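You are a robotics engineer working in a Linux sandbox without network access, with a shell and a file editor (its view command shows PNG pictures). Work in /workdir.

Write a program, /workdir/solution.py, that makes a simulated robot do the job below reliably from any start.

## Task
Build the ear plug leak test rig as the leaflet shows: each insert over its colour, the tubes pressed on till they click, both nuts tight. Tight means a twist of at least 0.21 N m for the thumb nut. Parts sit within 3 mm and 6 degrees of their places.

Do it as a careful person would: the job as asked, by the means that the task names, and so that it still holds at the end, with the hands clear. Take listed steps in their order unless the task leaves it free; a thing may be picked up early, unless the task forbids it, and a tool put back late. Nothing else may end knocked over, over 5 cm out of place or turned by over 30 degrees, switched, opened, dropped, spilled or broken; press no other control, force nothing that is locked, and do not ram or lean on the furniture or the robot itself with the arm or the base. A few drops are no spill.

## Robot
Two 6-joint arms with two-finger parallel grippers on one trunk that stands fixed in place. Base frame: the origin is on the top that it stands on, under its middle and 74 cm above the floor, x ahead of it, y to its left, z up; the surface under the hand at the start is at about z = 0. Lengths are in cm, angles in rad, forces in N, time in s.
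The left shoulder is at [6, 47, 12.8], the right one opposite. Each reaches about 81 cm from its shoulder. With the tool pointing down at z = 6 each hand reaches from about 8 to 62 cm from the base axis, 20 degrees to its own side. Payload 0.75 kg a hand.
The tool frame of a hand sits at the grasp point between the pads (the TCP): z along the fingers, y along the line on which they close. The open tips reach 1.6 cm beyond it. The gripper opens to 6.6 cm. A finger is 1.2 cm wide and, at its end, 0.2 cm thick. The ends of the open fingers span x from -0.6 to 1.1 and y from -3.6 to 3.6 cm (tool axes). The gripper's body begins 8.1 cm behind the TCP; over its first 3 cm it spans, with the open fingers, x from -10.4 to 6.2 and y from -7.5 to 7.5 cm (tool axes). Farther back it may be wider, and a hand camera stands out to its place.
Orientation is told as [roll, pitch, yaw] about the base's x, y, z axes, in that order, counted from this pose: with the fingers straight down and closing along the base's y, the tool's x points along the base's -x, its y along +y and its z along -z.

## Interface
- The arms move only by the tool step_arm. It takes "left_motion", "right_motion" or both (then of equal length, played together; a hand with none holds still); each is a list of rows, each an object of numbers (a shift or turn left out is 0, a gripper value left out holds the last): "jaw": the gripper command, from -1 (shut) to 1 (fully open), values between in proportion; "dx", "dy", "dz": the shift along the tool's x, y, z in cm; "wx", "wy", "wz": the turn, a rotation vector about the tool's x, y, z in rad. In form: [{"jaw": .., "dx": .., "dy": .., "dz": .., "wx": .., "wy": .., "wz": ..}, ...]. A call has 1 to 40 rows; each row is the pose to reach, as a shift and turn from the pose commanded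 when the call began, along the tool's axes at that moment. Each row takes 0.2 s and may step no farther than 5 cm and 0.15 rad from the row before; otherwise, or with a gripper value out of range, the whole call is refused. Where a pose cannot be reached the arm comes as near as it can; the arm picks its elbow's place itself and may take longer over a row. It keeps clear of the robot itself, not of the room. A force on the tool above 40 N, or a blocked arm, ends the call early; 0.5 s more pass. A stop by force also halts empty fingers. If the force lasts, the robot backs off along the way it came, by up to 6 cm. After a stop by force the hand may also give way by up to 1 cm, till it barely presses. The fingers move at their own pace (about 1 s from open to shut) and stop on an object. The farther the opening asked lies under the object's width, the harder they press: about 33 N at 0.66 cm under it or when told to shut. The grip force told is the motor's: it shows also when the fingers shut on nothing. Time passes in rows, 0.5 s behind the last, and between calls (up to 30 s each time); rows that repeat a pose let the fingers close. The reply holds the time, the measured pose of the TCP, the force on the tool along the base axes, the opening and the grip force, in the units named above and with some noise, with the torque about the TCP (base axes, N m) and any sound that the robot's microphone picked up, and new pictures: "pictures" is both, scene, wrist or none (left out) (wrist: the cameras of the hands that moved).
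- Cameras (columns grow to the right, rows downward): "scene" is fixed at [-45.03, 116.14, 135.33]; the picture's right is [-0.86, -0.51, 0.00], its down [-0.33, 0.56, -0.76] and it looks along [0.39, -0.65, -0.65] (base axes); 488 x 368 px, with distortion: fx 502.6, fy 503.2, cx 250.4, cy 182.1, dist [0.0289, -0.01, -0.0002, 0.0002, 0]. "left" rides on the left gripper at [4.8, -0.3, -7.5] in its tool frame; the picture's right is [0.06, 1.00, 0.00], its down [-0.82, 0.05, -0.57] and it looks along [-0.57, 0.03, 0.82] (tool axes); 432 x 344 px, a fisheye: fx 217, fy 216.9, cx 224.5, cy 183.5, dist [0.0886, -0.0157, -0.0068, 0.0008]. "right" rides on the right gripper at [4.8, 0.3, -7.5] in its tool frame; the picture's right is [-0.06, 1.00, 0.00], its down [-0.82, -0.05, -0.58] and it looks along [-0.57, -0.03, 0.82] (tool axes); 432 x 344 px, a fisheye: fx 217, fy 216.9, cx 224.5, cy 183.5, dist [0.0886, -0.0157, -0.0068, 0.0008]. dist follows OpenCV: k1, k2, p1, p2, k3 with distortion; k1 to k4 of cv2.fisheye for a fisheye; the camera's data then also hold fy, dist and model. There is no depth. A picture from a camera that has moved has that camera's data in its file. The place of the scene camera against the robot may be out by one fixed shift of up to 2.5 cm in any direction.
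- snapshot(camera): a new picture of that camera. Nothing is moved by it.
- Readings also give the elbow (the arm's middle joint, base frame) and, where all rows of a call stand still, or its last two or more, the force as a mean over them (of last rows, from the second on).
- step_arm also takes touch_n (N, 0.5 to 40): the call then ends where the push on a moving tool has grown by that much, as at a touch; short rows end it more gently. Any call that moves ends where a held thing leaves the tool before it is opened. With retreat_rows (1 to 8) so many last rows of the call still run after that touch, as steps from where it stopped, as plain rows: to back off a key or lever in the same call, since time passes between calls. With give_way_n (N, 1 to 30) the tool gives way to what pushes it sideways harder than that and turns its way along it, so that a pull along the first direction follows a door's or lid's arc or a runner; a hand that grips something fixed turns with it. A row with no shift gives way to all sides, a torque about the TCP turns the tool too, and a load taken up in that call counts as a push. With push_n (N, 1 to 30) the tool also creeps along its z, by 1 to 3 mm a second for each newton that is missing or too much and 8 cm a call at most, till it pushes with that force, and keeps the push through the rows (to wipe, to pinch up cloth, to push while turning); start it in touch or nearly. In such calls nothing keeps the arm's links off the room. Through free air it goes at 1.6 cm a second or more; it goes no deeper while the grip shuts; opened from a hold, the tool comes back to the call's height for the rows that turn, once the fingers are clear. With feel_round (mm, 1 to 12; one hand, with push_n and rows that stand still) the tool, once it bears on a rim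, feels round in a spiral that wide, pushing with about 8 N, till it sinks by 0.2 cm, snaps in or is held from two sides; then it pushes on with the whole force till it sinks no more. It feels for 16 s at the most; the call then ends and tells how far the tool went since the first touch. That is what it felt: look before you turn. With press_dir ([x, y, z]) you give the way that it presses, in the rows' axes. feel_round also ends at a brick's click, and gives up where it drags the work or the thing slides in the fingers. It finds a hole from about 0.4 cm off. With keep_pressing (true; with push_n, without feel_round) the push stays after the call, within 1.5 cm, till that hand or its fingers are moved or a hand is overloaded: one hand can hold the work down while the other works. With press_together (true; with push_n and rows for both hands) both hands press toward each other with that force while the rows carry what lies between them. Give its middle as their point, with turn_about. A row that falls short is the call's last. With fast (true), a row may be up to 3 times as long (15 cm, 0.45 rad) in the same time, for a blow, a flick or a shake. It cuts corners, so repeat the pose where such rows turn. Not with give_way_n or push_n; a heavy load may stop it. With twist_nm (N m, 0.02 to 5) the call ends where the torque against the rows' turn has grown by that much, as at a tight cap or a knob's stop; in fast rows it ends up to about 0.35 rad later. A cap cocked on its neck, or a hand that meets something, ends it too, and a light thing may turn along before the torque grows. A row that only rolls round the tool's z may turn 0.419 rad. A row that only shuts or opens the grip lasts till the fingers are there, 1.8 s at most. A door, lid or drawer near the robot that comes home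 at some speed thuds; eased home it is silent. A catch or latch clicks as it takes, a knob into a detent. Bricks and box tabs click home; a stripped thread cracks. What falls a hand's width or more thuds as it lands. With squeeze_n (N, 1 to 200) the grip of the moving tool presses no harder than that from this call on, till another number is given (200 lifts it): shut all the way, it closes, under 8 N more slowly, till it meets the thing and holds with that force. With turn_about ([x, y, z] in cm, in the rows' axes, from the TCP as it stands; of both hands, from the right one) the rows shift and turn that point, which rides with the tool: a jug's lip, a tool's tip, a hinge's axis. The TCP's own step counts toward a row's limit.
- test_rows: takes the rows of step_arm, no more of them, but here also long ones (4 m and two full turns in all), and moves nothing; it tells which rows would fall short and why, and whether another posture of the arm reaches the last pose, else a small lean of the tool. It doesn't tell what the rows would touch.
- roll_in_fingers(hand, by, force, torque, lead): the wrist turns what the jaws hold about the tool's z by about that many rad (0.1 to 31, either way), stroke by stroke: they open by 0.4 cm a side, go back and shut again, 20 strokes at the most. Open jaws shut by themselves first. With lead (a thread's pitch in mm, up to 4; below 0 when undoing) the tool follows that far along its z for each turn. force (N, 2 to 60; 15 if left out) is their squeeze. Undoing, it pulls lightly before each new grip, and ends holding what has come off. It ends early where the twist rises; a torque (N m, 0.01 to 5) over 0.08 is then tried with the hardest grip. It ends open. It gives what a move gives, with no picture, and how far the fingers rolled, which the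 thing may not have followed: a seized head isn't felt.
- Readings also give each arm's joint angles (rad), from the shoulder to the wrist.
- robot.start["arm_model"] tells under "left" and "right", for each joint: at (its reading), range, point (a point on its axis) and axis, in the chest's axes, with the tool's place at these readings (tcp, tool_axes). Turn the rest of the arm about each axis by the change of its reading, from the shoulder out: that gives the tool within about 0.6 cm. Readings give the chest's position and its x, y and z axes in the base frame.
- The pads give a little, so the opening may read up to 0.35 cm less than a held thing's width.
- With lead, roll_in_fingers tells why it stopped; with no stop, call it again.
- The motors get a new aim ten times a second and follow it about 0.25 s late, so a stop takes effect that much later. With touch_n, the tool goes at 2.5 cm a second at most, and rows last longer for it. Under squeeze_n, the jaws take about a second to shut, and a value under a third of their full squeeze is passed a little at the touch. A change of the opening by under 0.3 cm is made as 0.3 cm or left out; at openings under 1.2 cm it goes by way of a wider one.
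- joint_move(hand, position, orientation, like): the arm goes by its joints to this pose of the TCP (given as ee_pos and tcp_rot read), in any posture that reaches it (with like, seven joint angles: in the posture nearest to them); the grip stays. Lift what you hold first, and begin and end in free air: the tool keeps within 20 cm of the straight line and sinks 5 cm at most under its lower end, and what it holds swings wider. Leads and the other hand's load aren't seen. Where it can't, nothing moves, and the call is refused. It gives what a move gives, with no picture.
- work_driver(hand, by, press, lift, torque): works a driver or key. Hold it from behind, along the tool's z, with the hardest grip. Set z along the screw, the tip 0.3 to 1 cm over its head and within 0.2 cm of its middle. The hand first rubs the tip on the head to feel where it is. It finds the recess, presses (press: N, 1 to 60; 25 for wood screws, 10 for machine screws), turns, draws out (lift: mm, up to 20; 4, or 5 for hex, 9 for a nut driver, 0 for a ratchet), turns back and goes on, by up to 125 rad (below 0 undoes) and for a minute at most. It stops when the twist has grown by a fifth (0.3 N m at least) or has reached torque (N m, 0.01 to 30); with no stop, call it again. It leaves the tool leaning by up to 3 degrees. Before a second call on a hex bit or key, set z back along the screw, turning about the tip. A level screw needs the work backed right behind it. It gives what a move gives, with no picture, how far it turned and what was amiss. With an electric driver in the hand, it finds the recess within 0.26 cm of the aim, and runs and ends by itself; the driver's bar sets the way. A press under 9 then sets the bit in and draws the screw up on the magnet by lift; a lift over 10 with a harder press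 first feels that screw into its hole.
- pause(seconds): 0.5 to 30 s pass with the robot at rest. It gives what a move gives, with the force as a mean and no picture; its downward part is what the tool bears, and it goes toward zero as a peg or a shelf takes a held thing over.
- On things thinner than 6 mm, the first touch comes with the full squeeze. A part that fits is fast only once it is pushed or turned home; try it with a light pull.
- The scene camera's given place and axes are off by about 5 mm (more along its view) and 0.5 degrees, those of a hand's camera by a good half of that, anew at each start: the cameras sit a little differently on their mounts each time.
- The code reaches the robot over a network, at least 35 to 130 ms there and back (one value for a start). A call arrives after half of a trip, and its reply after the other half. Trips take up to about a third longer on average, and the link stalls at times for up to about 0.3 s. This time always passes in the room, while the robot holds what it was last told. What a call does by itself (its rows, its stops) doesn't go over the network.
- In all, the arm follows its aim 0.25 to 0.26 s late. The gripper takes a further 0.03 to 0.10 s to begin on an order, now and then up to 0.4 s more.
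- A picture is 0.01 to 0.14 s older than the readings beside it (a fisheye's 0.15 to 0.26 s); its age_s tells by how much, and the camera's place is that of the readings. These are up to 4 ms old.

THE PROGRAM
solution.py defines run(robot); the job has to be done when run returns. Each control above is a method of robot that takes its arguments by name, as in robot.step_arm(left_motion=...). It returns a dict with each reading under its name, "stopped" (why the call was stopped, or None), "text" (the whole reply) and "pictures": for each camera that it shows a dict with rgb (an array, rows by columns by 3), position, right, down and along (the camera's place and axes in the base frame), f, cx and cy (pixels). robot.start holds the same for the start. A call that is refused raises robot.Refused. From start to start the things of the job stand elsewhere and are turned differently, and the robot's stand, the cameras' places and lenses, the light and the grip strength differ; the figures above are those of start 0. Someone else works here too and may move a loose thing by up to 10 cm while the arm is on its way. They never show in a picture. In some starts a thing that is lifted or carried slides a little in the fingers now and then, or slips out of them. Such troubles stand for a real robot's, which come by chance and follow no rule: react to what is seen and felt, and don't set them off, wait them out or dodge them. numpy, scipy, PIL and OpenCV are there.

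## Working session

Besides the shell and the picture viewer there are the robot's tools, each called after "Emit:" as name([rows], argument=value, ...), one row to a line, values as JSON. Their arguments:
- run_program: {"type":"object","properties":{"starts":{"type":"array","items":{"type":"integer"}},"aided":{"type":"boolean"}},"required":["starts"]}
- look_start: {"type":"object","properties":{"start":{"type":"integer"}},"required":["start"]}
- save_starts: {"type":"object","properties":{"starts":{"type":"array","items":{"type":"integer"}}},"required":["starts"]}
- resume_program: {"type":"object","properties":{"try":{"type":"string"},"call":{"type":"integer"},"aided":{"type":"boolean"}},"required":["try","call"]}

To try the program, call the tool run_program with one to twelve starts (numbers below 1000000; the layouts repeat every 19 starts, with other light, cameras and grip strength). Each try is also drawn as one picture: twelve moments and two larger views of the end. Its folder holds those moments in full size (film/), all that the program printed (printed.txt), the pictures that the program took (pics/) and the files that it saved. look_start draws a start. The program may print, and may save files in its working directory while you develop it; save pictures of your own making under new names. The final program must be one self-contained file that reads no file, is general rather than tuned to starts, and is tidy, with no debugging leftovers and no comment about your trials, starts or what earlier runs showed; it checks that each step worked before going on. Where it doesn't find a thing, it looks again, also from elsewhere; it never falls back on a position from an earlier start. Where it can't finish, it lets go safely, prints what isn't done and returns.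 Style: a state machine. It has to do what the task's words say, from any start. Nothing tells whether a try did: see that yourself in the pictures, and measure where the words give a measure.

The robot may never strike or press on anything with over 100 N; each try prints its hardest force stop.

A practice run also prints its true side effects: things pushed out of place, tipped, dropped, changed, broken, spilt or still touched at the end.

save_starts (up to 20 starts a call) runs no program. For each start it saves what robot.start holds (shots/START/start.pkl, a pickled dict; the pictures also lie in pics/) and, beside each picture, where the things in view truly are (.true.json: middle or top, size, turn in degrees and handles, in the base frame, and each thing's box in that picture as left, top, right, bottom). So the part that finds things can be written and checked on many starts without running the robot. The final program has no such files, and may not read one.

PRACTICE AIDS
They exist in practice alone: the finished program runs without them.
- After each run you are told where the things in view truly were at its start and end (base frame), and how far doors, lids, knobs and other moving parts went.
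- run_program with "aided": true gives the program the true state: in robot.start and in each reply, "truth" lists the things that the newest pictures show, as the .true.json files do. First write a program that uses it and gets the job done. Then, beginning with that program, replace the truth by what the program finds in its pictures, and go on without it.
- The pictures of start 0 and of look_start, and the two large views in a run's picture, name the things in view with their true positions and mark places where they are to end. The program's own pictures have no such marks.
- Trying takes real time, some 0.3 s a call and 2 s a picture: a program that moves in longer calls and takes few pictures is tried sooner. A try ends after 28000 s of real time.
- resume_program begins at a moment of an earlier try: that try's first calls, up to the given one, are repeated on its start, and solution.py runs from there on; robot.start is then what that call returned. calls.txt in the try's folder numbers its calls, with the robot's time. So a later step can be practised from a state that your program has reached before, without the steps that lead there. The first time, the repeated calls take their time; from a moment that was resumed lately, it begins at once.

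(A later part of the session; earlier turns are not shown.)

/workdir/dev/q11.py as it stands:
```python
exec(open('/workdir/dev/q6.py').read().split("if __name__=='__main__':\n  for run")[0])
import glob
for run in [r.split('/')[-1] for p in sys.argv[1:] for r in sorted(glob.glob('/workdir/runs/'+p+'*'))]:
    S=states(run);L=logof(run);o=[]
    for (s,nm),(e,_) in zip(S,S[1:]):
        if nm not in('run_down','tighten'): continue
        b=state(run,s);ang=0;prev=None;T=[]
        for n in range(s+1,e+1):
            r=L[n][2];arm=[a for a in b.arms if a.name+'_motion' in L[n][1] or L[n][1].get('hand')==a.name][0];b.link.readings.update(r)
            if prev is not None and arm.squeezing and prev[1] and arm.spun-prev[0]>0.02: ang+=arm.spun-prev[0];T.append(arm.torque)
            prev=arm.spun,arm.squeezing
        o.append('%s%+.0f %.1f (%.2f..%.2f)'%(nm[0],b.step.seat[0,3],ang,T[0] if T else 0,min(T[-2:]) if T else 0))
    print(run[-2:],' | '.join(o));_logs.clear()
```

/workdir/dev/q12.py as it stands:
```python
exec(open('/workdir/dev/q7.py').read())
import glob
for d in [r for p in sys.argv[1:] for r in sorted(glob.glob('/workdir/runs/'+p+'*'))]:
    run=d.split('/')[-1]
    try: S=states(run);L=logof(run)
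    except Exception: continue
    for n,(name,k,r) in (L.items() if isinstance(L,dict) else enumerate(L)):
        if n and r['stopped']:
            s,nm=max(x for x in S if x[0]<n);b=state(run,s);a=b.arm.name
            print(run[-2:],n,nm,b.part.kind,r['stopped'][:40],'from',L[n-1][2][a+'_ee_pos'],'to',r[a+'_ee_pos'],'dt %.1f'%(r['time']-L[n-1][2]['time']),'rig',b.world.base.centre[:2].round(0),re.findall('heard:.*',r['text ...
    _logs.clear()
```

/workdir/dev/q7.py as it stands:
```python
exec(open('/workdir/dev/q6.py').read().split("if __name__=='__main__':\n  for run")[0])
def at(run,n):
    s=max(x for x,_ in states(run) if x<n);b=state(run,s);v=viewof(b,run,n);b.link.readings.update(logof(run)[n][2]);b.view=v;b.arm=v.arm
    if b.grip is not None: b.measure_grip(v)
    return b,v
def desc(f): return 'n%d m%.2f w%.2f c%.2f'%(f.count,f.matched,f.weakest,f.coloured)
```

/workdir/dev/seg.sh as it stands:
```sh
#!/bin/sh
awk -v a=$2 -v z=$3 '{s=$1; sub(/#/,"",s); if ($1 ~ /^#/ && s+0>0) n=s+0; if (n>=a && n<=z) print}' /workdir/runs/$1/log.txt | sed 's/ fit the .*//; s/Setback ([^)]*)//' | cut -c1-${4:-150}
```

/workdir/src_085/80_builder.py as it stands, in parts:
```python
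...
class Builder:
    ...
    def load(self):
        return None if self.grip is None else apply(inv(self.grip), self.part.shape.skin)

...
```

Emit:
run_program(starts=[153,154,155,156,157,158,159,160,161,162,163,164])

```text
start 153: the program ran to its end; ended at 2276 s after 1039 calls; force stops 0; side effects: none; picture: runs/086_start153/film.png
truly, at the start (base frame, cm): leak rig base middle [36.8, -4.9, 9.5], turned -91.0 degrees; drip tray middle [18.8, -11.3, 1.3], turned -71.0 degrees; deck plate middle [40.7, 20.8, 0.5], turned 86.0 degrees; canal insert middle [18.7, 4.0, 2.2], turned 42.0 degrees; canal insert middle [45.1, -39.1, 2.2], turned 29.0 degrees; canal insert middle [27.9, 12.5, 2.2], turned 75.0 degrees; clamp bar middle [23.8, -28.0, 0.6], turned -22.0 degrees; water tube middle [21.2, -42.0, 1.5], turned 3.0 degrees; water tube middle [43.9, -23.6, 1.5], turned -32.0 degrees; water tube middle [33.4, -45.3, 1.5], turned -111.0 degrees; thumb nut middle [45.8, -8.2, 0.8], turned -51.0 degrees; thumb nut middle [18.8, 19.7, 0.8], turned 36.0 degrees; teal swim shirt middle [33.3, 57.0, 3.0], its own corners (two of the hem, then the upper outer ends) [[25.6, 59.1, 0.2], [32.2, 54.1, 0.5], [32.1, 48.4, 0.1], [27.8, 65.9, 0.1]], the middle of its top edge [43.2, 54.5, 0.9], 18% lying open
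truly, at the end (base frame, cm): leak rig base middle [36.1, -2.8, 9.5], turned -92.0 degrees; drip tray middle [36.1, -2.7, 2.9], turned -92.0 degrees; deck plate middle [36.0, -2.7, 6.1], turned 88.0 degrees; canal insert middle [36.2, 2.5, 7.8], turned 50.0 degrees; canal insert middle [36.0, -2.7, 7.8], turned 70.0 degrees; canal insert middle [35.8, -7.9, 7.8], turned 14.0 degrees; clamp bar middle [36.1, -2.8, 16.4], turned -92.0 degrees; water tube middle [35.8, -7.9, 11.8], turned 13.0 degrees; water tube middle [36.0, -2.7, 11.8], turned 118.0 degrees; water tube middle [36.2, 2.5, 11.8], turned 26.0 degrees; thumb nut middle [35.7, -12.5, 17.7], turned -49.0 degrees; thumb nut middle [36.4, 7.0, 17.7], turned -35.0 degrees; teal swim shirt middle [33.3, 57.0, 3.0], its own corners (two of the hem, then the upper outer ends) [[25.6, 59.1, 0.2], [32.2, 54.1, 0.5], [32.1, 48.4, 0.1], [27.8, 65.9, 0.1]], the middle of its top edge [43.2, 54.5, 0.9], 18% lying open
left 0 real 3154 s
#364 grasp tube: the arm has stopped (out of reach)
#562 grasp nut: the fingers did not close on the part

start 154: the program ran to its end; ended at 1973 s after 929 calls; force stops 0; side effects: none; picture: runs/086_start154/film.png
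truly, at the start (base frame, cm): leak rig base middle [28.0, -4.0, 9.5], turned -90.0 degrees; drip tray middle [13.9, 4.0, 1.3], turned 46.0 degrees; deck plate middle [30.2, 20.3, 0.5], turned -19.0 degrees; canal insert middle [11.5, -15.1, 2.2], turned 68.0 degrees; canal insert middle [27.1, -37.4, 2.2], turned -77.0 degrees; canal insert middle [13.9, 24.3, 2.2], turned 111.0 degrees; clamp bar middle [28.3, -26.3, 0.6], turned -8.0 degrees; water tube middle [5.2, -25.0, 1.5], turned 164.0 degrees; water tube middle [37.6, -2.0, 1.5], turned -56.0 degrees; water tube middle [37.3, -16.2, 1.5], turned 136.0 degrees; thumb nut middle [2.5, 13.9, 0.8], turned 80.0 degrees; thumb nut middle [37.5, 10.0, 0.8], turned -15.0 degrees; teal swim shirt middle [28.3, 62.0, 3.0], its own corners (two of the hem, then the upper outer ends) [[20.6, 64.1, 0.2], [27.2, 59.1, 0.5], [27.1, 53.4, 0.1], [22.8, 70.9, 0.1]], the middle of its top edge [38.2, 59.5, 0.9], 18% lying open
truly, at the end (base frame, cm): leak rig base middle [28.1, -4.0, 9.5], turned -90.0 degrees; drip tray middle [28.1, -4.1, 2.9], turned 91.0 degrees; deck plate middle [28.0, -4.0, 6.1], turned -90.0 degrees; canal insert middle [28.0, 1.1, 7.8], turned -73.0 degrees; canal insert middle [28.0, -4.0, 7.8], turned -40.0 degrees; canal insert middle [28.0, -9.2, 7.8], turned -171.0 degrees; clamp bar middle [28.1, -4.0, 16.4], turned 90.0 degrees; water tube middle [28.0, 1.1, 11.8], turned -147.0 degrees; water tube middle [28.0, -9.2, 11.8], turned 15.0 degrees; water tube middle [28.0, -4.0, 11.8], turned -120.0 degrees; thumb nut middle [28.0, 5.8, 17.7], turned -47.0 degrees; thumb nut middle [28.1, -13.8, 17.7], turned 114.0 degrees; teal swim shirt middle [28.3, 62.0, 3.0], its own corners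 (two of the hem, then the upper outer ends) [[20.6, 64.1, 0.2], [27.2, 59.1, 0.5], [27.1, 53.4, 0.1], [22.8, 70.9, 0.1]], the middle of its top edge [38.2, 59.5, 0.9], 18% lying open
left 0 real 2809 s

start 155: the program ran to its end; ended at 1980 s after 886 calls; force stops 0; side effects: none; picture: runs/086_start155/film.png
truly, at the start (base frame, cm): leak rig base middle [26.7, -7.0, 9.5], turned -85.0 degrees; drip tray middle [21.4, 19.7, 1.3], turned 89.0 degrees; deck plate middle [37.9, 25.2, 0.5], turned -97.0 degrees; canal insert middle [39.2, -9.7, 2.2], turned 59.0 degrees; canal insert middle [13.0, -17.5, 2.2], turned -137.0 degrees; canal insert middle [39.4, -1.2, 2.2], turned 101.0 degrees; clamp bar middle [33.0, -28.5, 0.6], turned 0.0 degrees; water tube middle [33.0, -38.4, 1.5], turned -114.0 degrees; water tube middle [13.1, -4.1, 1.5], turned -76.0 degrees; water tube middle [42.1, -21.4, 1.5], turned -137.0 degrees; thumb nut middle [29.1, 20.8, 0.8], turned 135.0 degrees; thumb nut middle [13.1, 26.5, 0.8], turned -179.0 degrees; teal swim shirt middle [28.3, 62.0, 3.0], its own corners (two of the hem, then the upper outer ends) [[20.6, 64.1, 0.2], [27.2, 59.1, 0.5], [27.1, 53.4, 0.1], [22.8, 70.9, 0.1]], the middle of its top edge [38.2, 59.5, 0.9], 18% lying open
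truly, at the end (base frame, cm): leak rig base middle [26.8, -7.0, 9.5], turned -86.0 degrees; drip tray middle [26.8, -7.1, 2.9], turned 95.0 degrees; deck plate middle [26.8, -7.0, 6.1], turned -86.0 degrees; canal insert middle [26.4, -1.8, 7.8], turned -50.0 degrees; canal insert middle [26.8, -6.9, 7.8], turned -143.0 degrees; canal insert middle [27.2, -12.2, 7.8], turned 74.0 degrees; clamp bar middle [26.8, -7.0, 16.4], turned 94.0 degrees; water tube middle [26.4, -1.8, 11.8], turned 34.0 degrees; water tube middle [27.2, -12.2, 11.8], turned 19.0 degrees; water tube middle [26.8, -6.9, 11.8], turned -125.0 degrees; thumb nut middle [26.1, 2.7, 17.7], turned -2.0 degrees; thumb nut middle [27.5, -16.8, 17.7], turned 90.0 degrees; teal swim shirt middle [28.3, 62.0, 3.0], its own corners (two of the hem, then the upper outer ends) [[20.6, 64.1, 0.2], [27.2, 59.1, 0.5], [27.1, 53.4, 0.1], [22.8, 70.9, 0.1]], the middle of its top edge [38.2, 59.5, 0.9], 18% lying open
left 0 real 2721 s
#41 approach tray: the part is not where it was
#105 seat deck: the way is out of reach

start 156: the program ran to its end; ended at 1866 s after 834 calls; force stops 0; side effects: none; picture: runs/086_start156/film.png
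truly, at the start (base frame, cm): leak rig base middle [28.0, -2.6, 9.5], turned -88.0 degrees; drip tray middle [13.5, -0.4, 1.3], turned -120.0 degrees; deck plate middle [27.0, 19.7, 0.5], turned -10.0 degrees; canal insert middle [14.4, -32.0, 2.2], turned 171.0 degrees; canal insert middle [18.8, -19.4, 2.2], turned -172.0 degrees; canal insert middle [40.0, -3.5, 2.2], turned 101.0 degrees; clamp bar middle [21.3, -37.1, 0.6], turned -88.0 degrees; water tube middle [4.4, -16.7, 1.5], turned -126.0 degrees; water tube middle [39.6, 8.0, 1.5], turned -19.0 degrees; water tube middle [33.3, -32.6, 1.5], turned 33.0 degrees; thumb nut middle [14.3, 30.6, 0.8], turned 44.0 degrees; thumb nut middle [10.1, 13.7, 0.8], turned 104.0 degrees; teal swim shirt middle [28.3, 62.0, 3.0], its own corners (two of the hem, then the upper outer ends) [[20.6, 64.1, 0.2], [27.2, 59.1, 0.5], [27.1, 53.4, 0.1], [22.8, 70.9, 0.1]], the middle of its top edge [38.1, 59.5, 0.9], 18% lying open
truly, at the end (base frame, cm): leak rig base middle [28.0, -2.7, 9.5], turned -89.0 degrees; drip tray middle [28.0, -2.7, 2.9], turned -89.0 degrees; deck plate middle [28.0, -2.7, 6.1], turned -89.0 degrees; canal insert middle [27.8, 2.5, 7.8], turned 83.0 degrees; canal insert middle [28.0, -2.7, 7.8], turned -173.0 degrees; canal insert middle [28.1, -7.9, 7.8], turned 109.0 degrees; clamp bar middle [28.0, -2.7, 16.4], turned 91.0 degrees; water tube middle [28.0, -2.7, 11.8], turned 62.0 degrees; water tube middle [28.1, -7.9, 11.8], turned 20.0 degrees; water tube middle [27.8, 2.5, 11.8], turned -149.0 degrees; thumb nut middle [28.2, -12.5, 17.7], turned -3.0 degrees; thumb nut middle [27.8, 7.1, 17.7], turned 67.0 degrees; teal swim shirt middle [28.3, 62.0, 3.0], its own corners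 (two of the hem, then the upper outer ends) [[20.6, 64.1, 0.2], [27.2, 59.1, 0.5], [27.1, 53.4, 0.1], [22.8, 70.9, 0.1]], the middle of its top edge [38.1, 59.5, 0.9], 18% lying open
left 0 real 2569 s

start 157: the program ran to its end; ended at 1974 s after 859 calls; force stops 0; side effects: none; picture: runs/086_start157/film.png
truly, at the start (base frame, cm): leak rig base middle [27.7, -1.4, 9.5], turned 89.0 degrees; drip tray middle [18.3, -0.3, 1.3], turned -89.0 degrees; deck plate middle [15.1, 32.0, 0.5], turned -167.0 degrees; canal insert middle [26.6, -40.6, 2.2], turned 175.0 degrees; canal insert middle [21.7, -28.0, 2.2], turned 11.0 degrees; canal insert middle [40.1, 20.8, 2.2], turned -159.0 degrees; clamp bar middle [10.6, -18.7, 0.6], turned -170.0 degrees; water tube middle [35.5, -37.1, 1.5], turned -20.0 degrees; water tube middle [38.1, 0.2, 1.5], turned -72.0 degrees; water tube middle [38.8, -10.1, 1.5], turned -62.0 degrees; thumb nut middle [7.8, -6.0, 0.8], turned 151.0 degrees; thumb nut middle [22.9, 18.0, 0.8], turned 97.0 degrees; teal swim shirt middle [28.3, 62.0, 3.0], its own corners (two of the hem, then the upper outer ends) [[20.6, 64.1, 0.2], [27.2, 59.1, 0.5], [27.1, 53.4, 0.1], [22.8, 70.9, 0.1]], the middle of its top edge [38.1, 59.5, 0.9], 18% lying open; leak rig leaflet middle [55.2, -8.4, 13.3], turned -90.0 degrees
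truly, at the end (base frame, cm): leak rig base middle [27.7, -1.2, 9.5], turned 87.0 degrees; drip tray middle [27.6, -1.4, 2.9], turned -93.0 degrees; deck plate middle [27.7, -1.2, 6.1], turned 87.0 degrees; canal insert middle [27.4, -6.4, 7.8], turned -149.0 degrees; canal insert middle [27.7, -1.2, 7.8], turned -41.0 degrees; canal insert middle [27.9, 3.9, 7.8], turned 172.0 degrees; clamp bar middle [27.7, -1.3, 16.4], turned -93.0 degrees; water tube middle [27.4, -6.4, 11.8], turned -137.0 degrees; water tube middle [27.9, 3.9, 11.8], turned -18.0 degrees; water tube middle [27.7, -1.2, 11.8], turned -63.0 degrees; thumb nut middle [27.2, -11.0, 17.7], turned -150.0 degrees; thumb nut middle [28.2, 8.5, 17.7], turned 111.0 degrees; teal swim shirt middle [28.3, 62.0, 3.0], its own corners (two of the hem, then the upper outer ends) [[20.6, 64.1, 0.2], [27.2, 59.1, 0.5], [27.1, 53.4, 0.1], [22.8, 70.9, 0.1]], the middle of its top edge [38.1, 59.5, 0.9], 18% lying open
left 0 real 2706 s
#110 grasp deck: the fingers did not close on the part

start 158: the program ran to its end; ended at 1984 s after 873 calls; force stops 0; side effects: none; picture: runs/086_start158/film.png
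truly, at the start (base frame, cm): leak rig base middle [33.4, -13.7, 9.5], turned 150.0 degrees; drip tray middle [11.1, -10.5, 1.3], turned -99.0 degrees; deck plate middle [33.8, 29.4, 0.5], turned 5.0 degrees; canal insert middle [34.0, 8.9, 2.2], turned -141.0 degrees; canal insert middle [19.3, -30.7, 2.2], turned -144.0 degrees; canal insert middle [34.0, 17.0, 2.2], turned 138.0 degrees; clamp bar middle [36.2, -41.0, 0.6], turned -87.0 degrees; water tube middle [28.0, -31.8, 1.5], turned -38.0 degrees; water tube middle [44.2, -9.3, 1.5], turned 145.0 degrees; water tube middle [45.1, 6.5, 1.5], turned -96.0 degrees; thumb nut middle [42.2, 16.7, 0.8], turned -38.0 degrees; thumb nut middle [21.9, 13.9, 0.8], turned -58.0 degrees; leak rig leaflet middle [60.4, -9.0, 13.3], turned -90.0 degrees
truly, at the end (base frame, cm): leak rig base middle [33.2, -13.9, 9.5], turned 150.0 degrees; drip tray middle [33.3, -13.9, 2.9], turned 150.0 degrees; deck plate middle [33.2, -13.9, 6.1], turned 150.0 degrees; canal insert middle [37.7, -16.5, 7.8], turned 112.0 degrees; canal insert middle [33.2, -13.8, 7.8], turned 4.0 degrees; canal insert middle [28.7, -11.3, 7.8], turned -118.0 degrees; clamp bar middle [33.3, -13.9, 16.4], turned 150.0 degrees; water tube middle [33.2, -13.8, 11.8], turned 120.0 degrees; water tube middle [28.7, -11.3, 11.8], turned -132.0 degrees; water tube middle [37.8, -16.5, 11.8], turned 14.0 degrees; thumb nut middle [24.7, -8.9, 17.7], turned -103.0 degrees; thumb nut middle [41.7, -18.8, 17.7], turned -155.0 degrees; teal swim shirt middle [33.3, 57.0, 3.0], its own corners (two of the hem, then the upper outer ends) [[25.6, 59.1, 0.2], [32.2, 54.1, 0.5], [32.1, 48.4, 0.1], [27.8, 65.9, 0.1]], the middle of its top edge [43.2, 54.5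, 0.9], 18% lying open
left 0 real 2675 s
#575 grasp nut: the fingers did not close on the part

start 159: the program ran to its end; ended at 1784 s after 804 calls; force stops 0; side effects: none; picture: runs/086_start159/film.png
truly, at the start (base frame, cm): leak rig base middle [28.0, -4.0, 9.5], turned -90.0 degrees; drip tray middle [17.9, -11.7, 1.3], turned -88.0 degrees; deck plate middle [30.4, 34.3, 0.5], turned -21.0 degrees; canal insert middle [33.4, -20.3, 2.2], turned 55.0 degrees; canal insert middle [38.4, -6.2, 2.2], turned 108.0 degrees; canal insert middle [16.6, 9.1, 2.2], turned -113.0 degrees; clamp bar middle [28.8, -36.4, 0.6], turned -66.0 degrees; water tube middle [7.7, -17.5, 1.5], turned -54.0 degrees; water tube middle [10.3, -30.9, 1.5], turned -164.0 degrees; water tube middle [37.6, 3.9, 1.5], turned 149.0 degrees; thumb nut middle [9.0, 0.5, 0.8], turned 174.0 degrees; thumb nut middle [31.7, 22.4, 0.8], turned -148.0 degrees; leak rig leaflet middle [54.1, -5.1, 13.3], turned -95.0 degrees
truly, at the end (base frame, cm): leak rig base middle [27.7, -4.1, 9.5], turned -91.0 degrees; drip tray middle [27.6, -4.2, 2.9], turned -91.0 degrees; deck plate middle [27.8, -4.1, 6.1], turned -91.0 degrees; canal insert middle [27.8, 1.1, 7.8], turned 63.0 degrees; canal insert middle [27.7, -4.1, 7.8], turned 116.0 degrees; canal insert middle [27.7, -9.3, 7.8], turned -141.0 degrees; clamp bar middle [27.8, -4.2, 16.4], turned -91.0 degrees; water tube middle [27.8, 1.1, 11.8], turned 31.0 degrees; water tube middle [27.7, -4.1, 11.8], turned -122.0 degrees; water tube middle [27.7, -9.3, 11.8], turned -166.0 degrees; thumb nut middle [27.5, -13.9, 17.7], turned 151.0 degrees; thumb nut middle [27.9, 5.7, 17.7], turned 127.0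 degrees; teal swim shirt middle [28.3, 62.0, 3.0], its own corners (two of the hem, then the upper outer ends) [[20.6, 64.1, 0.2], [27.2, 59.1, 0.5], [27.1, 53.4, 0.1], [22.8, 70.9, 0.1]], the middle of its top edge [38.2, 59.5, 0.9], 18% lying open
left 0 real 2452 s

start 160: the program ran to its end; ended at 1954 s after 861 calls; force stops 0; side effects: none; picture: runs/086_start160/film.png
truly, at the start (base frame, cm): leak rig base middle [31.9, -7.9, 9.5], turned -88.0 degrees; drip tray middle [22.5, -9.0, 1.3], turned -90.0 degrees; deck plate middle [26.2, 11.2, 0.5], turned 8.0 degrees; canal insert middle [42.8, -17.2, 2.2], turned -153.0 degrees; canal insert middle [38.9, -26.4, 2.2], turned -15.0 degrees; canal insert middle [27.9, 24.5, 2.2], turned 68.0 degrees; clamp bar middle [34.4, -38.4, 0.6], turned -9.0 degrees; water tube middle [27.4, -27.4, 1.5], turned -51.0 degrees; water tube middle [11.4, -29.5, 1.5], turned 131.0 degrees; water tube middle [15.1, -22.4, 1.5], turned -80.0 degrees; thumb nut middle [13.4, -14.4, 0.8], turned -53.0 degrees; thumb nut middle [9.6, 6.2, 0.8], turned 91.0 degrees; teal swim shirt middle [33.3, 57.0, 3.0], its own corners (two of the hem, then the upper outer ends) [[25.6, 59.1, 0.2], [32.2, 54.1, 0.5], [32.1, 48.4, 0.1], [27.8, 65.9, 0.1]], the middle of its top edge [43.1, 54.5, 0.9], 18% lying open
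truly, at the end (base frame, cm): leak rig base middle [32.7, -4.7, 9.5], turned -88.0 degrees; drip tray middle [32.6, -4.7, 2.9], turned -87.0 degrees; deck plate middle [32.6, -4.7, 6.1], turned 92.0 degrees; canal insert middle [32.4, 0.5, 7.8], turned 104.0 degrees; canal insert middle [32.6, -4.7, 7.8], turned 48.0 degrees; canal insert middle [32.8, -9.9, 7.8], turned 71.0 degrees; clamp bar middle [32.7, -4.7, 16.4], turned 92.0 degrees; water tube middle [32.8, -9.9, 11.8], turned 17.0 degrees; water tube middle [32.6, -4.7, 11.8], turned -119.0 degrees; water tube middle [32.4, 0.5, 11.8], turned 45.0 degrees; thumb nut middle [33.0, -14.5, 17.7], turned -163.0 degrees; thumb nut middle [32.3, 5.1, 17.7], turned -56.0 degrees; teal swim shirt middle [33.3, 57.0, 3.0], its own corners (two of the hem, then the upper outer ends) [[25.6, 59.1, 0.2], [32.2, 54.1, 0.5], [32.1, 48.4, 0.1], [27.8, 65.9, 0.1]], the middle of its top edge [43.1, 54.5, 0.9], 18% lying open
left 0 real 2663 s
#41 approach tray: the part is not where it was

start 161: the program ran to its end; ended at 1868 s after 814 calls; force stops 0; side effects: none; picture: runs/086_start161/film.png
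truly, at the start (base frame, cm): leak rig base middle [27.1, -4.5, 9.5], turned -89.0 degrees; drip tray middle [16.4, -13.2, 1.3], turned -100.0 degrees; deck plate middle [33.6, 29.0, 0.5], turned -83.0 degrees; canal insert middle [29.8, -35.3, 2.2], turned 169.0 degrees; canal insert middle [-0.9, -15.7, 2.2], turned 7.0 degrees; canal insert middle [25.8, 14.0, 2.2], turned -164.0 degrees; clamp bar middle [44.9, -35.1, 0.6], turned 104.0 degrees; water tube middle [38.9, 5.8, 1.5], turned -18.0 degrees; water tube middle [12.8, -27.3, 1.5], turned -86.0 degrees; water tube middle [31.8, -27.3, 1.5], turned 148.0 degrees; thumb nut middle [-1.7, 7.8, 0.8], turned -173.0 degrees; thumb nut middle [12.5, 12.6, 0.8], turned -175.0 degrees; leak rig leaflet middle [53.8, 0.4, 13.3], turned -91.0 degrees
truly, at the end (base frame, cm): leak rig base middle [27.2, -4.4, 9.5], turned -90.0 degrees; drip tray middle [27.3, -4.2, 3.0], turned -90.0 degrees; deck plate middle [27.2, -4.4, 6.1], turned -90.0 degrees; canal insert middle [27.2, 0.7, 7.8], turned 41.0 degrees; canal insert middle [27.2, -4.4, 7.8], turned 10.0 degrees; canal insert middle [27.2, -9.6, 7.8], turned 125.0 degrees; clamp bar middle [27.2, -4.4, 16.4], turned -90.0 degrees; water tube middle [27.2, -9.6, 11.8], turned 14.0 degrees; water tube middle [27.2, 0.7, 11.8], turned 25.0 degrees; water tube middle [27.2, -4.4, 11.8], turned 60.0 degrees; thumb nut middle [27.2, -14.2, 17.7], turned -21.0 degrees; thumb nut middle [27.2, 5.4, 17.7], turned 116.0 degrees; teal swim shirt middle [28.3, 62.0, 3.0], its own corners (two of the hem, then the upper outer ends) [[20.6, 64.1, 0.2], [27.2, 59.1, 0.5], [27.1, 53.4, 0.1], [22.8, 70.9, 0.1]], the middle of its top edge [38.1, 59.5, 0.9], 18% lying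 open
left 0 real 2567 s

start 162: the program ran to its end; ended at 1858 s after 819 calls; force stops 0; side effects: none; picture: runs/086_start162/film.png
truly, at the start (base frame, cm): leak rig base middle [28.8, 0.0, 9.5], turned -92.0 degrees; drip tray middle [13.6, -12.1, 1.3], turned 61.0 degrees; deck plate middle [31.0, 19.8, 0.5], turned -7.0 degrees; canal insert middle [20.7, -23.8, 2.2], turned 100.0 degrees; canal insert middle [20.2, -29.7, 2.2], turned -89.0 degrees; canal insert middle [9.5, 1.7, 2.2], turned -158.0 degrees; clamp bar middle [37.6, -29.2, 0.6], turned 1.0 degrees; water tube middle [17.7, 2.9, 1.5], turned 107.0 degrees; water tube middle [11.3, -26.9, 1.5], turned -68.0 degrees; water tube middle [41.1, -1.6, 1.5], turned -14.0 degrees; thumb nut middle [16.2, 9.2, 0.8], turned -164.0 degrees; thumb nut middle [33.8, 30.0, 0.8], turned -112.0 degrees; leak rig leaflet middle [55.4, -4.0, 13.3], turned -90.0 degrees
truly, at the end (base frame, cm): leak rig base middle [28.6, -0.1, 9.5], turned -93.0 degrees; drip tray middle [28.6, 0.0, 2.9], turned 88.0 degrees; deck plate middle [28.6, 0.0, 6.1], turned -93.0 degrees; canal insert middle [28.8, 5.2, 7.8], turned 68.0 degrees; canal insert middle [28.6, 0.0, 7.8], turned -176.0 degrees; canal insert middle [28.3, -5.2, 7.8], turned -83.0 degrees; clamp bar middle [28.7, -0.1, 16.4], turned 88.0 degrees; water tube middle [28.3, -5.2, 11.8], turned -168.0 degrees; water tube middle [28.8, 5.2, 11.8], turned 28.0 degrees; water tube middle [28.6, 0.0, 11.8], turned -125.0 degrees; thumb nut middle [28.2, -9.9, 17.7], turned 85.0 degrees; thumb nut middle [29.1, 9.7, 17.7], turned 146.0 degrees; teal swim shirt middle [28.3, 62.0, 3.0], its own corners (two of the hem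, then the upper outer ends) [[20.6, 64.1, 0.2], [27.2, 59.1, 0.5], [27.1, 53.4, 0.1], [22.8, 70.9, 0.1]], the middle of its top edge [38.1, 59.5, 0.9], 18% lying open
left 0 real 2571 s
#218 approach tube: the part is not where it was

start 163: the program ran to its end; ended at 1784 s after 806 calls; force stops 0; side effects: none; picture: runs/086_start163/film.png
truly, at the start (base frame, cm): leak rig base middle [27.5, -0.9, 9.5], turned -86.0 degrees; drip tray middle [17.5, -4.0, 1.3], turned -90.0 degrees; deck plate middle [23.8, 20.7, 0.5], turned 160.0 degrees; canal insert middle [25.2, -18.2, 2.2], turned -79.0 degrees; canal insert middle [35.9, -23.7, 2.2], turned -121.0 degrees; canal insert middle [41.4, 30.0, 2.2], turned -80.0 degrees; clamp bar middle [28.1, -40.0, 0.6], turned -20.0 degrees; water tube middle [9.0, -23.4, 1.5], turned -176.0 degrees; water tube middle [7.1, -10.4, 1.5], turned -50.0 degrees; water tube middle [37.9, 0.6, 1.5], turned 176.0 degrees; thumb nut middle [19.2, 33.7, 0.8], turned 57.0 degrees; thumb nut middle [10.2, -2.8, 0.8], turned 1.0 degrees; teal swim shirt middle [28.3, 62.0, 3.0], its own corners (two of the hem, then the upper outer ends) [[20.6, 64.1, 0.2], [27.2, 59.1, 0.5], [27.1, 53.4, 0.1], [22.8, 70.9, 0.1]], the middle of its top edge [38.2, 59.5, 0.9], 18% lying open; leak rig leaflet middle [53.8, -11.1, 13.3], turned -95.0 degrees
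truly, at the end (base frame, cm): leak rig base middle [27.5, -1.2, 9.5], turned -87.0 degrees; drip tray middle [27.5, -1.0, 3.0], turned -87.0 degrees; deck plate middle [27.6, -1.2, 6.1], turned 93.0 degrees; canal insert middle [27.3, 4.1, 7.8], turned -8.0 degrees; canal insert middle [27.6, -1.1, 7.8], turned -73.0 degrees; canal insert middle [27.9, -6.3, 7.8], turned -166.0 degrees; clamp bar middle [27.5, -1.2, 16.4], turned 93.0 degrees; water tube middle [27.6, -1.1, 11.8], turned -124.0 degrees; water tube middle [27.3, 4.1, 11.8], turned 32.0 degrees; water tube middle [27.9, -6.3, 11.8], turned -13.0 degrees; thumb nut middle [28.0, -11.0, 17.7], turned -30.0 degrees; thumb nut middle [27.0, 8.6, 17.7], turned -147.0 degrees; teal swim shirt middle [28.3, 62.0, 3.0], its own corners (two of the hem, then the upper outer ends) [[20.6, 64.1, 0.2], [27.2, 59.1, 0.5], [27.1, 53.4, 0.1], [22.8, 70.9, 0.1]], the middle of its top edge [38.2, 59.5, 0.9], 18% lying open; leak rig leaflet middle [53.8, -11.1, 13.3], turned -95.0 degrees
left 0 real 2428 s

start 164: the program ran to its end; ended at 1692 s after 783 calls; force stops 0; side effects: none; picture: runs/086_start164/film.png
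truly, at the start (base frame, cm): leak rig base middle [28.4, 3.1, 9.5], turned -85.0 degrees; drip tray middle [15.1, -6.9, 1.3], turned -105.0 degrees; deck plate middle [40.1, 1.7, 0.5], turned 84.0 degrees; canal insert middle [19.9, -22.3, 2.2], turned 29.0 degrees; canal insert middle [12.5, -31.6, 2.2], turned 145.0 degrees; canal insert middle [17.7, 14.8, 2.2], turned -137.0 degrees; clamp bar middle [33.0, -28.5, 0.6], turned 0.0 degrees; water tube middle [26.3, -37.8, 1.5], turned -47.0 degrees; water tube middle [40.1, -36.9, 1.5], turned 2.0 degrees; water tube middle [36.0, -19.8, 1.5], turned -136.0 degrees; thumb nut middle [20.8, 30.9, 0.8], turned -6.0 degrees; thumb nut middle [8.3, 6.9, 0.8], turned -58.0 degrees; leak rig leaflet middle [55.4, -4.0, 13.3], turned -90.0 degrees
truly, at the end (base frame, cm): leak rig base middle [28.5, 3.1, 9.5], turned -85.0 degrees; drip tray middle [28.4, 3.2, 2.9], turned -85.0 degrees; deck plate middle [28.4, 3.1, 6.1], turned 95.0 degrees; canal insert middle [28.0, 8.3, 7.8], turned 12.0 degrees; canal insert middle [28.4, 3.1, 7.8], turned -62.0 degrees; canal insert middle [28.9, -2.1, 7.8], turned -24.0 degrees; clamp bar middle [28.5, 3.1, 16.4], turned 95.0 degrees; water tube middle [27.9, 8.3, 11.8], turned 34.0 degrees; water tube middle [28.4, 3.1, 11.8], turned 123.0 degrees; water tube middle [28.9, -2.1, 11.8], turned 20.0 degrees; thumb nut middle [29.3, -6.7, 17.7], turned 23.0 degrees; thumb nut middle [27.7, 12.8, 17.7], turned 173.0 degrees; teal swim shirt middle [28.3, 62.0, 3.0], its own corners (two of the hem, then the upper outer ends) [[20.6, 64.1, 0.2], [27.2, 59.1, 0.5], [27.1, 53.4, 0.1], [22.8, 70.9, 0.1]], the middle of its top edge [38.1, 59.5, 0.9], 18% lying open
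left 0 real 2323 s
```

```bash
cd /workdir; python dev/q11.py 086 | cut -c1-220; python dev/q12.py 086 | cut -c1-200; bash dev/seg.sh 086_start153 352 385 | cut -c1-200; bash dev/seg.sh 086_start155 95 135 | cut -c1-200
```

```text
53 r-10 34.9 (0.01..0.06) | r+10 34.9 (0.04..0.04) | t+10 8.6 (0.04..0.11) | t-10 4.1 (0.05..0.39) | t+10 0.5 (0.38..0.44)
54 r-10 34.9 (0.04..0.04) | r+10 34.9 (0.04..0.01) | t+10 4.2 (0.04..0.12) | t-10 5.4 (0.01..0.40) | t+10 0.3 (0.20..0.43)
55 r-10 34.9 (0.03..0.03) | r+10 34.9 (0.06..0.01) | t+10 3.1 (0.05..0.11) | t-10 4.6 (0.08..0.40) | t+10 0.1 (0.49..0.49)
56 r-10 34.9 (0.02..0.03) | r+10 34.9 (0.04..0.01) | t+10 3.1 (-0.01..0.12) | t-10 4.0 (0.06..0.39) | t+10 0.4 (0.38..0.40)
57 r-10 34.9 (0.03..0.02) | r+10 34.9 (0.02..0.01) | t+10 3.3 (0.04..0.12) | t-10 3.7 (0.09..0.41) | t+10 0.2 (0.12..0.46)
58 r-10 34.9 (0.03..-0.01) | r+10 34.9 (0.06..0.03) | t+10 3.0 (0.07..0.11) | t-10 4.1 (0.06..0.40) | t+10 0.5 (0.35..0.40)
59 r-10 34.9 (0.03..0.01) | r+10 34.9 (0.04..0.04) | t+10 3.4 (0.02..0.14) | t-10 3.8 (0.02..0.42) | t+10 0.3 (0.11..0.41)
60 r-10 34.9 (0.02..0.03) | r+10 34.9 (0.06..0.05) | t+10 4.2 (0.02..0.11) | t-10 4.4 (0.04..0.40) | t+10 0.1 (0.43..0.43)
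61 r-10 34.9 (0.05..0.02) | r+10 34.9 (0.02..0.02) | t+10 3.2 (0.07..0.11) | t-10 3.9 (0.05..0.40) | t+10 0.1 (0.42..0.42)
62 r-10 34.9 (0.03..0.02) | r+10 34.9 (0.06..0.04) | t+10 4.1 (0.04..0.11) | t-10 4.0 (0.01..0.42) | t+10 0.3 (0.14..0.42)
63 r-10 34.9 (0.03..0.05) | r+10 34.9 (0.01..0.03) | t+10 3.4 (0.05..0.11) | t-10 4.6 (0.07..0.39) | t+10 0.3 (0.21..0.43)
64 r-10 34.9 (0.04..0.04) | r+10 34.9 (0.08..0.04) | t+10 3.2 (0.08..0.14) | t-10 4.2 (0.05..0.44) | t+10 0.1 (0.56..0.53)
   #356 look Bltn
#356 t943/1125 advance
#356 t943/1125 plan check the orange insert at x = 0.0
#356 t943/1125 check check the orange insert at x = 0.0
#356 t943/1126 advance check the orange insert at x = 0.0
#356 t943/1126 plan
#356 t943/1126 look_ahead
#356 t943/1128 choose
    right [ 21.42 -41.92   1.55] cost 1.1 2.3 tilt -58 h 5.5 6.4 
#356 t943/1130 approach
   #360 look bt
#360 t964/1143 grasp
   #364 step_arm  right hand out of reach, approached as far as the arm can: row 9 (row 9: the arm would meet the robot's body; short by 0.4 cm and 0.
SETBACK : the arm has stopped (out of reach)
#364 t975/1150 recover
   #368 look bt
#368 t984/1157 plan
#368 t984/1157 look_ahead
#368 t984/1160 choose
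    right [ 21.38 -41.91   1.55] cost 1.1 2.3 tilt -58 h 5.5 6.4 
#368 t984/1163 approach
   #371 look bt
#371 t993/1172 grasp
   #374 step_arm  right hand out of reach, approached as far as the arm can: row 11 (row 11: the arm would meet the robot's body; short by 0.3 cm and 
SETBACK : the arm has stopped (out of reach)
#374 t1001/1178 recover
   #378 look bt
#378 t1009/1186 plan
#378 t1009/1186 choose
    right [ 43.98 -23.41   1.55] cost 1.2 2.5 tilt 58 h 5.5 6.4 
#378 t1009/1190 approach
   #381 look Blt
#381 t1021/1201 grasp
   #101 look Blin grip d [-0.3 -4.1 -0.2  0.2 -0.9 -2.4]
#101 t297/400 carry
   #103 look Bt
#103 t304/408 arrive
   #105 look liii miss [[0.07, -1.98, 14.32], [-0.07, -1.6, 15.55]] Fz 3.1
#105 t310/416 seat
SETBACK : the way is out of reach
#105 t310/416 recover
   #106 look liii miss [[0.25, -1.59, 14.36], [0.22, -1.2, 15.6]] Fz 2.1
#106 t312/419 plan
#106 t312/419 reroute
    left [38.29 25.22  0.5 ] cost 1.1 0.6 tilt -16 h 5.5 5.5 [ 8. 14.]
#106 t312/421 carry
#106 t312/421 arrive
   #108 look Bti miss [[-1.52, 0.86, 5.46], [-0.78, 1.17, 5.5]] Fz -2.5
#108 t321/431 seat
#114 t336/445 release
   #121 look Btid
#121 t348/454 plan
#121 t348/454 look_ahead
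#121 t348/460 choose
    right [ 8.06 13.94  0.5 ] cost 0.7 1.7 tilt -14 h 5.5 15.9 
#121 t348/462 approach
   #125 look d
#125 t371/477 grasp
   #133 look  grip d [ 0.2  0.1 -0.1 -0.4  0.9  0.3]
#133 t391/489 carry
   #135 look Bt
#135 t400/498 arrive
```

```bash
cd /workdir && cat src/60_motion.py
```

```text
# ------------------------------------------------------------------------------------ motion

FULL_OPENING = 6.6
STIFFNESS = np.array([4300, 21000, 42000, 7000, 3700, 1040])  # of each joint's drive, in N cm per rad


def jaw_for(opening):
    return np.clip(2 * opening / FULL_OPENING - 1, -1, 1)


def friction(joints):
    """Command minus reading for each joint at rest, and by how much more it trails when it moves."""
    reach = rot((0, joints[1], 0))[0] @ UPPER_ARM + FOREARM * np.sin(joints[1] + joints[2])
    shoulder = 0.45 * max(reach, 20) - 1
    return np.array([[0, -3 - shoulder, -6, 0, 0, 0], [3, shoulder, 7, 3, 5, 3]]) * 1e-3


class Arm(Kinematics):
    """Moves one arm along joint paths and makes up for its friction and sag."""

    def __init__(self, name, link):
        super().__init__(name)
        self.link = link
        self.aim = self.joints                       # the readings that the last move was to reach
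        self.command = self.nominal_tool(self.aim)   # the pose that the robot was last told
        self.sag = np.zeros((2, 6))                  # what the friction model misses, for each way
        self.lead = np.zeros(6)                      # from -1 to 1: the way each joint is being driven
        self.adrift = True                           # the robot has changed its command by itself

    @property
    def joints(self):
        return self.read_joints(self.link.readings)

    @property
    def opening(self):
        return self.link.readings[self.name + "_gripper_width"]

    @property
    def squeezing(self):
        return self.link.readings[self.name + "_grasp_force"] > 4

    def command_for(self, joints):
        middle, slack = friction(joints)
        return joints + middle + self.lead * slack + (self.sag * [1 - self.lead, 1 + self.lead]).mean(0)

    def learn(self, gain):
        share = np.array([0.7 - 0.3 * self.lead, 0.7 + 0.3 * self.lead])
        self.sag = np.clip(self.sag + gain * share * (self.aim - self.joints), -0.02, 0.02)

    def send(self, commands, jaw=None, picture=False, **options):
        """Plays one row for each set of joint commands; gives the last reply."""
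        for first in range(0, len(commands), 40):
            poses = [self.nominal_tool(joints) for joints in commands[first:first + 40]]
            rows = [dict(zip(("wx", "wy", "wz", "dx", "dy", "dz"), untwist(inv(self.command) @ pose).tolist()))
                    for pose in poses]
            if jaw is not None:
                rows = [dict(row, jaw=float(jaw)) for row in rows]
            if picture and first + 40 >= len(commands):
                options["pictures"] = "wrist"
            reply = self.link.call("step_arm", **{self.name + "_motion": rows}, **options)
            self.command = poses[-1]
            self.heed(reply)
        return reply

    def heed(self, reply):
        if reply["stopped"] or "out of reach" in reply["text"]:
            self.lose_track()
            raise Setback(f"the arm has stopped ({reply['stopped'] or 'out of reach'})")

    def lose_track(self):
        self.aim = self.joints
        self.command = self.nominal_tool(self.aim)
        self.adrift = True

    def set_joints(self, aim, lead):
        """Tells the robot a nearby pose as an absolute one, which it takes up more exactly than a row."""
        self.aim, self.lead = aim, lead
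        joints = self.command_for(aim)
        self.command = self.nominal_tool(joints)
        attitude = Rotation.from_matrix((self.command @ inv(DOWN))[:3, :3]).as_euler("xyz")
        reply = self.link.call("joint_move", hand=self.name, position=self.command[:3, 3].tolist(),
                               orientation=attitude.tolist(), like=np.insert(joints, 2, 0).tolist())
        self.adrift = False
        self.heed(reply)

    def anchor(self):
        if self.adrift:
            self.set_joints(self.joints, np.zeros(6))

    def nudge(self, pose, learn=True):
        """A move of some millimetres. Joints that are in place stay where their friction holds them."""
        aim = self.path([pose])[0]
        gap = aim - self.joints
        self.set_joints(aim, np.sign(gap) * (abs(gap) > 0.0009))
        if learn:
            self.learn(0.4)

    def follow(self, path, learn=True, **options):
        """Takes the readings through the path, one row for each entry."""
        start = self.joints
        wanted = np.clip(75 * np.diff(np.vstack([start, path]), axis=0) / friction(start)[1], -1, 1)
        ramp = int(3 * abs(wanted[0] - self.lead).max())
        commands = []
        for joints, lead in zip([start] * ramp + list(path), [wanted[0]] * ramp + list(wanted)):
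            self.lead = self.lead + np.clip(lead - self.lead, -1 / 3, 1 / 3)
            commands.append(self.command_for(joints))
        self.aim = path[-1]
        self.send(commands, **options)
        if learn:
            self.learn(0.5)

    def pace(self, fine, step, **options):
        """Follows a finely given joint path at step cm a row, easing in and out."""
        poses = [self.nominal_tool(joints) for joints in fine]
        moves = np.array([untwist(inv(a) @ b) for a, b in zip(poses, poses[1:])])
        way = np.r_[0, np.cumsum(np.maximum(norm(moves[:, 3:]), 32 * norm(moves[:, :3])))]
        for count in itertools.count(1):
            rows = np.arange(count)
            steps = np.minimum(step, np.minimum(0.3 * 2.0 ** rows, 0.12 * 2.0 ** rows[::-1]))
            if steps.sum() >= way[-1]:
                break
        marks = np.cumsum(steps) * way[-1] / steps.sum()
        self.follow(np.array([np.interp(marks, way, column) for column in fine.T]).T, **options)

    def glide(self, waypoints, step=3.0, **options):
        """Goes by the joints through the waypoints, in free air."""
        self.anchor()
        corners = np.vstack([self.joints, waypoints])
        legs = [np.linspace(a, b, 13)[:-1] for a, b in zip(corners, corners[1:])]
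        self.pace(np.vstack(legs + [corners[-1]]), step, **options)

    def path(self, poses):
        path = [self.joints_for(pose, margin=-0.02) for pose in poses]
        if any(joints is None for joints in path):
            raise Setback("the way is out of reach")

    def straight(self, pose, step, **options):
        """Takes the tool along a straight line to the pose."""
        start = self.tool(self.joints)
        gap = untwist(inv(start) @ pose)
        self.pace(self.path([start @ twist(share * gap) for share in np.linspace(0, 1, 21)]), step, **options)

    def winding(self, force):
        """By how much the commands lead the joints when the fingertips push down with the force."""
        links = self.true_links(self.aim)
        wrench = np.r_[np.cross(apply(links[-1], FINGERTIP), (0, 0, -force)), 0, 0, -force]
        return wrench @ self.jacobian(links) / STIFFNESS

    def push(self, pose, before, force):
        """Winds up the joints to push down with the force, and steers the tool back to the upright line through the pose."""
        self.aim = self.path([shift(z=self.tool(self.joints)[2, 3] - pose[2, 3]) @ pose])[0]
        self.lead = np.zeros(6)
        self.learn(0.6)
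        self.send([self.command_for(self.aim) + self.winding(now) for now in ((before + force) / 2, force, force)])

    @property
    def spun(self):
        """How far the wrist is turned about the tool's z."""
        return -self.side * self.joints[5]

    @property
    def torque(self):
        """The torque against a turn about the tool's z."""
        return -self.tool(self.joints)[:3, 2] @ self.link.readings[self.name + "_torque"]

    def spin(self, angle, speed):
        """Turns the wrist alone about the tool's z, by speed rad a row."""
        aims = np.linspace(self.aim, self.aim + (0, 0, 0, 0, 0, -self.side * angle), int(abs(angle) / speed) + 2)[1:]
        self.aim = aims[-1]
        self.send([self.command_for(aim) for aim in aims])

    def rest(self, rows=4, **options):
        """Stands still, with the command in the middle of the friction's range."""
        commands = []
        for _ in range(rows):
            self.lead = self.lead - np.clip(self.lead, -1 / 3, 1 / 3)
            commands.append(self.command_for(self.aim))
        return self.send(commands, **options)

    def set_opening(self, opening, rows=6, squeeze=200):
        self.rest(rows, jaw=jaw_for(opening), squeeze_n=squeeze)

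    def let_go(self, width):
        """Stops pressing, then opens a little at a time: a sudden release flicks loose parts away."""
        self.aim = self.joints
        self.rest(5)
        for play in (0.1, 0.5, 0.9):
            self.set_opening(width + play, 4)


class Setback(Exception):
    """A step did not work; the state machine decides how to go on."""


class Link:
    """The connection to the robot, with its latest readings."""

    def __init__(self, robot):
        self.robot, self.readings = robot, dict(robot.start)
        self.clicked = False

    def call(self, name, **arguments):
        try:
            reply = getattr(self.robot, name)(**arguments)
        except self.robot.Refused as refusal:
            raise Setback(f"the robot refused a call ({refusal})") from refusal
        self.readings.update(reply)
        self.clicked |= bool(re.search(r"heard:.*(snap|click)", reply["text"]))
        return reply
```

```bash
cd /workdir && grep -n "trunk\|foot" src/20_shapes.py; grep -n "HAND_" src/*.py | head; grep -A3 "choose" runs/086_start153/log.txt | grep -v "^--" | grep "cost\|choose" | sed -n 12,30p | cut -c1-150; bash dev/seg.sh 086_start153 552 580 | cut -c1-200; bash dev/seg.sh 086_start158 565 590 | cut -c1-200;  bash dev/seg.sh 086_start157 100 125 | cut -c1-200; sed -n '364p;374p' runs/086_start153/calls.txt | cut -c1-400; python - <<'EOF'
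import pickle
L=pickle.load(open('/workdir/runs/086_start153/log.pkl','rb'))
for n in (364,374): print(L[n][2]['text'][:900])
EOF
```

```text
136:    trunk = Shape().rod(0, 4.9, 0, 8.0).rod(-1.5, 4.5, 8.0, 60.0)
137:    foot = Shape().rod(0, 11.0, 0, 6.0).rod(0, 7.0, 6.0, 17.0)
139:            "leaflet": leaflet, "trunk": trunk, "foot": foot}
src/20_shapes.py:151:HAND_BOXES = [((-3.6, -7.5, -10.6), (2.7, 7.5, -8.1)), ((-4.0, -3.2, -13.6), (2.0, 3.2, -10.6)),
src/20_shapes.py:154:HAND_SKIN = np.vstack([box_skin(low, high, 1.3) for low, high in HAND_BOXES])
src/20_shapes.py:155:HAND_MIDDLES, HAND_HALVES = np.mean(HAND_BOXES, axis=1), np.ptp(HAND_BOXES, axis=1) / 2
src/30_kinematics.py:3:UPPER_ARM, FOREARM, HAND_LENGTH = np.array([5.96, 0.0, 30.0]), 30.0, 19.97
src/30_kinematics.py:35:                 turn(z=hand * joints[5]), shift(z=HAND_LENGTH)]
src/30_kinematics.py:44:        wrist = pose[:3, 3] - HAND_LENGTH * pose[:3, 2]
src/70_planning.py:91:        hand, tips = apply(links[-1], HAND_SKIN), apply(links[-1], fingers(opening).reshape(-1, 3))
src/70_planning.py:96:        posts = [norm(np.maximum(abs(apply(inv(links[-1]), cores)[:, None] - HAND_MIDDLES) - HAND_HALVES, 0)).min() - 0.45
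    left [27.98 12.63  2.33] cost 1.0 3.0 tilt -25 h 5.5 3.5 
#269 t754/874 choose fit the tube at x = -5.2
    right [ 33.65 -45.15   1.55] cost 0.8 1.1 tilt -58 h 5.5 3.4 
#356 t943/1128 choose fit the tube at x = 0.0
    right [ 21.42 -41.92   1.55] cost 1.1 2.3 tilt -58 h 5.5 6.4 
#368 t984/1160 choose fit the tube at x = 0.0
    right [ 21.38 -41.91   1.55] cost 1.1 2.3 tilt -58 h 5.5 6.4 
#378 t1009/1186 choose fit the tube at x = 0.0
    right [ 43.98 -23.41   1.55] cost 1.2 2.5 tilt 58 h 5.5 6.4 
#432 t1126/1327 choose fit the tube at x = 5.2
    right [ 21.36 -41.91   1.55] cost 1.1 1.5 tilt -58 h 5.5 6.4 
#443 t1156/1353 choose fit the tube at x = 5.2
    right [ 21.36 -41.91   1.55] cost 1.1 1.5 tilt -58 h 5.5 6.4 
#453 t1177/1372 choose fit the tube at x = 5.2
    right [ 21.36 -41.91   1.55] cost 2.2 1.9 tilt 45 h 5.5 6.4 
#509 t1301/1517 choose fit the bar at x = 0.0
    right [ 23.9 -27.9   0.6] cost 0.9 1.1 tilt -14 h 5.5 5.699999999999999 
#551 t1413/1667 choose fit the nut at x = -9.8
    left [16.04 -5.96  0.71] cost 0.5 1.1 tilt -0 h 5.5 3.75 
   #555 look n
#555 t1435/1681 grasp
SETBACK : the fingers did not close on the part
#562 t1453/1693 recover
   #565 look 
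#565 t1460/1701 plan
#565 t1460/1701 search
   #568 look Bn
   recognise nut [ 8.4  -9.2   0.71] {0: 35, 90: 30, 180: 0} (array([ 8.28, -9.13,  0.71]), 'tilt 0', 1)
   #571 look 
   #575 look B
   #579 look B
   recognise nut [ 8.28 -9.13  0.71] {0: 104, 90: 51, 180: 24} (array([ 8.31, -9.17,  0.71]), 'tilt 0', 3)
#579 t1513/1744 plan
#579 t1513/1744 choose
    left [18.89 19.77  0.71] cost 0.5 1.1 tilt -0 h 5.5 3.75 
#579 t1513/1748 approach
   #568 look ln
#568 t1427/1723 grasp
SETBACK : the fingers did not close on the part
#575 t1445/1732 recover
   #578 look l
#578 t1453/1737 plan
#578 t1453/1737 search
   #581 look B
   recognise nut [38.8  12.4   0.71] {0: 84, 90: 58, 180: 34} (array([38.88, 12.55,  0.71]), 'tilt 0', 2)
   #584 look Bl
   #587 look Bl
   #590 look Bl
   recognise nut [38.88 12.55  0.71] {0: 104, 90: 30, 180: 91} (array([38.86, 12.57,  0.71]), 'tilt 0', 3)
#590 t1489/1772 plan
#590 t1489/1772 choose
    left [38.86 12.57  0.71] cost 0.5 0.5 tilt -0 h 5.5 5.5 [14.  0.]
#590 t1489/1781 approach
   #103 look Bnd
#103 t309/413 grasp
SETBACK : the fingers did not close on the part
#110 t327/428 recover
   #113 look Bn
#113 t334/433 plan
#113 t334/433 search
   #116 look Bbtn
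   #119 look Btn
   #122 look Blinn
364 975.3 s step_arm
374 1000.8 s step_arm
time: 975.3
left_ee_pos: [29.8, 43.45, 28.1]
left_tcp_rot: [-0.037, -0.009, -0.026]
left_force: [2.1, -1.4, 0.4]
left_torque: [-0.01, -0.05, 0.0]
left_gripper_width: 6.55
left_grasp_force: 0.1
left_joint angles: [0.119, -0.384, 0.0, 1.78, 0.035, 1.735, 0.098]
left_elbow: [0.3, 47.7, 42.89]
right_ee_pos: [21.06, -40.8, 2.58]
right_tcp_rot: [0.004, 0.56, 1.602]
right_force: [0.6, 1.6, 2.9]
right_torque: [-0.16, 0.09, -0.05]
right_gripper_width: 4.79
right_grasp_force: 0.0
right_joint angles: [0.85, -0.066, 0.0, 2.545, -0.41, 1.131, -0.485]
right_elbow: [8.61, -43.99, 43.09]
right hand out of reach, approached as far as the arm can: row 9 (row 9: the arm would meet the robot's body; short by 0.4 cm and 0.0 rad)
right joints allow a turn about the tool's z of: [3.491, -2.443]
chest position: [-0.01, 0.03, 12.8]
chest axes: [[1.0, 0.0, 0.0], [0.0, 1.0, 0.0], [0.0, 0.0, 1.0]]
time: 1000.8
left_ee_pos: [29.72, 43.49, 28.19]
left_tcp_rot: [-0.037, -0.012, -0.024]
left_force: [1.2, -0.3, -0.1]
left_torque: [-0.04, -0.03, 0.03]
left_gripper_width: 6.55
left_grasp_force: 0.0
left_joint angles: [0.119, -0.387, 0.0, 1.78, 0.035, 1.735, 0.098]
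left_elbow: [0.2, 47.71, 42.8]
right_ee_pos: [21.04, -40.82, 3.37]
right_tcp_rot: [-0.002, 0.559, 1.593]
right_force: [0.0, 1.4, 2.6]
right_torque: [-0.15, 0.07, -0.07]
right_gripper_width: 4.79
right_grasp_force: 0.2
right_joint angles: [0.85, -0.098, 0.0, 2.538, -0.405, 1.162, -0.496]
right_elbow: [7.99, -44.72, 43.2]
right hand out of reach, approached as far as the arm can: row 11 (row 11: the arm would meet the robot's body; short by 0.3 cm and 0.0 rad)
right joints allow a turn about the tool's z of: [2.094, -2.443]
chest position: [-0.01, 0.03, 12.8]
chest axes: [[1.0, 0.0, 0.0], [0.0, 1.0, 0.0], [0.0, 0.0, 1.0]]
```

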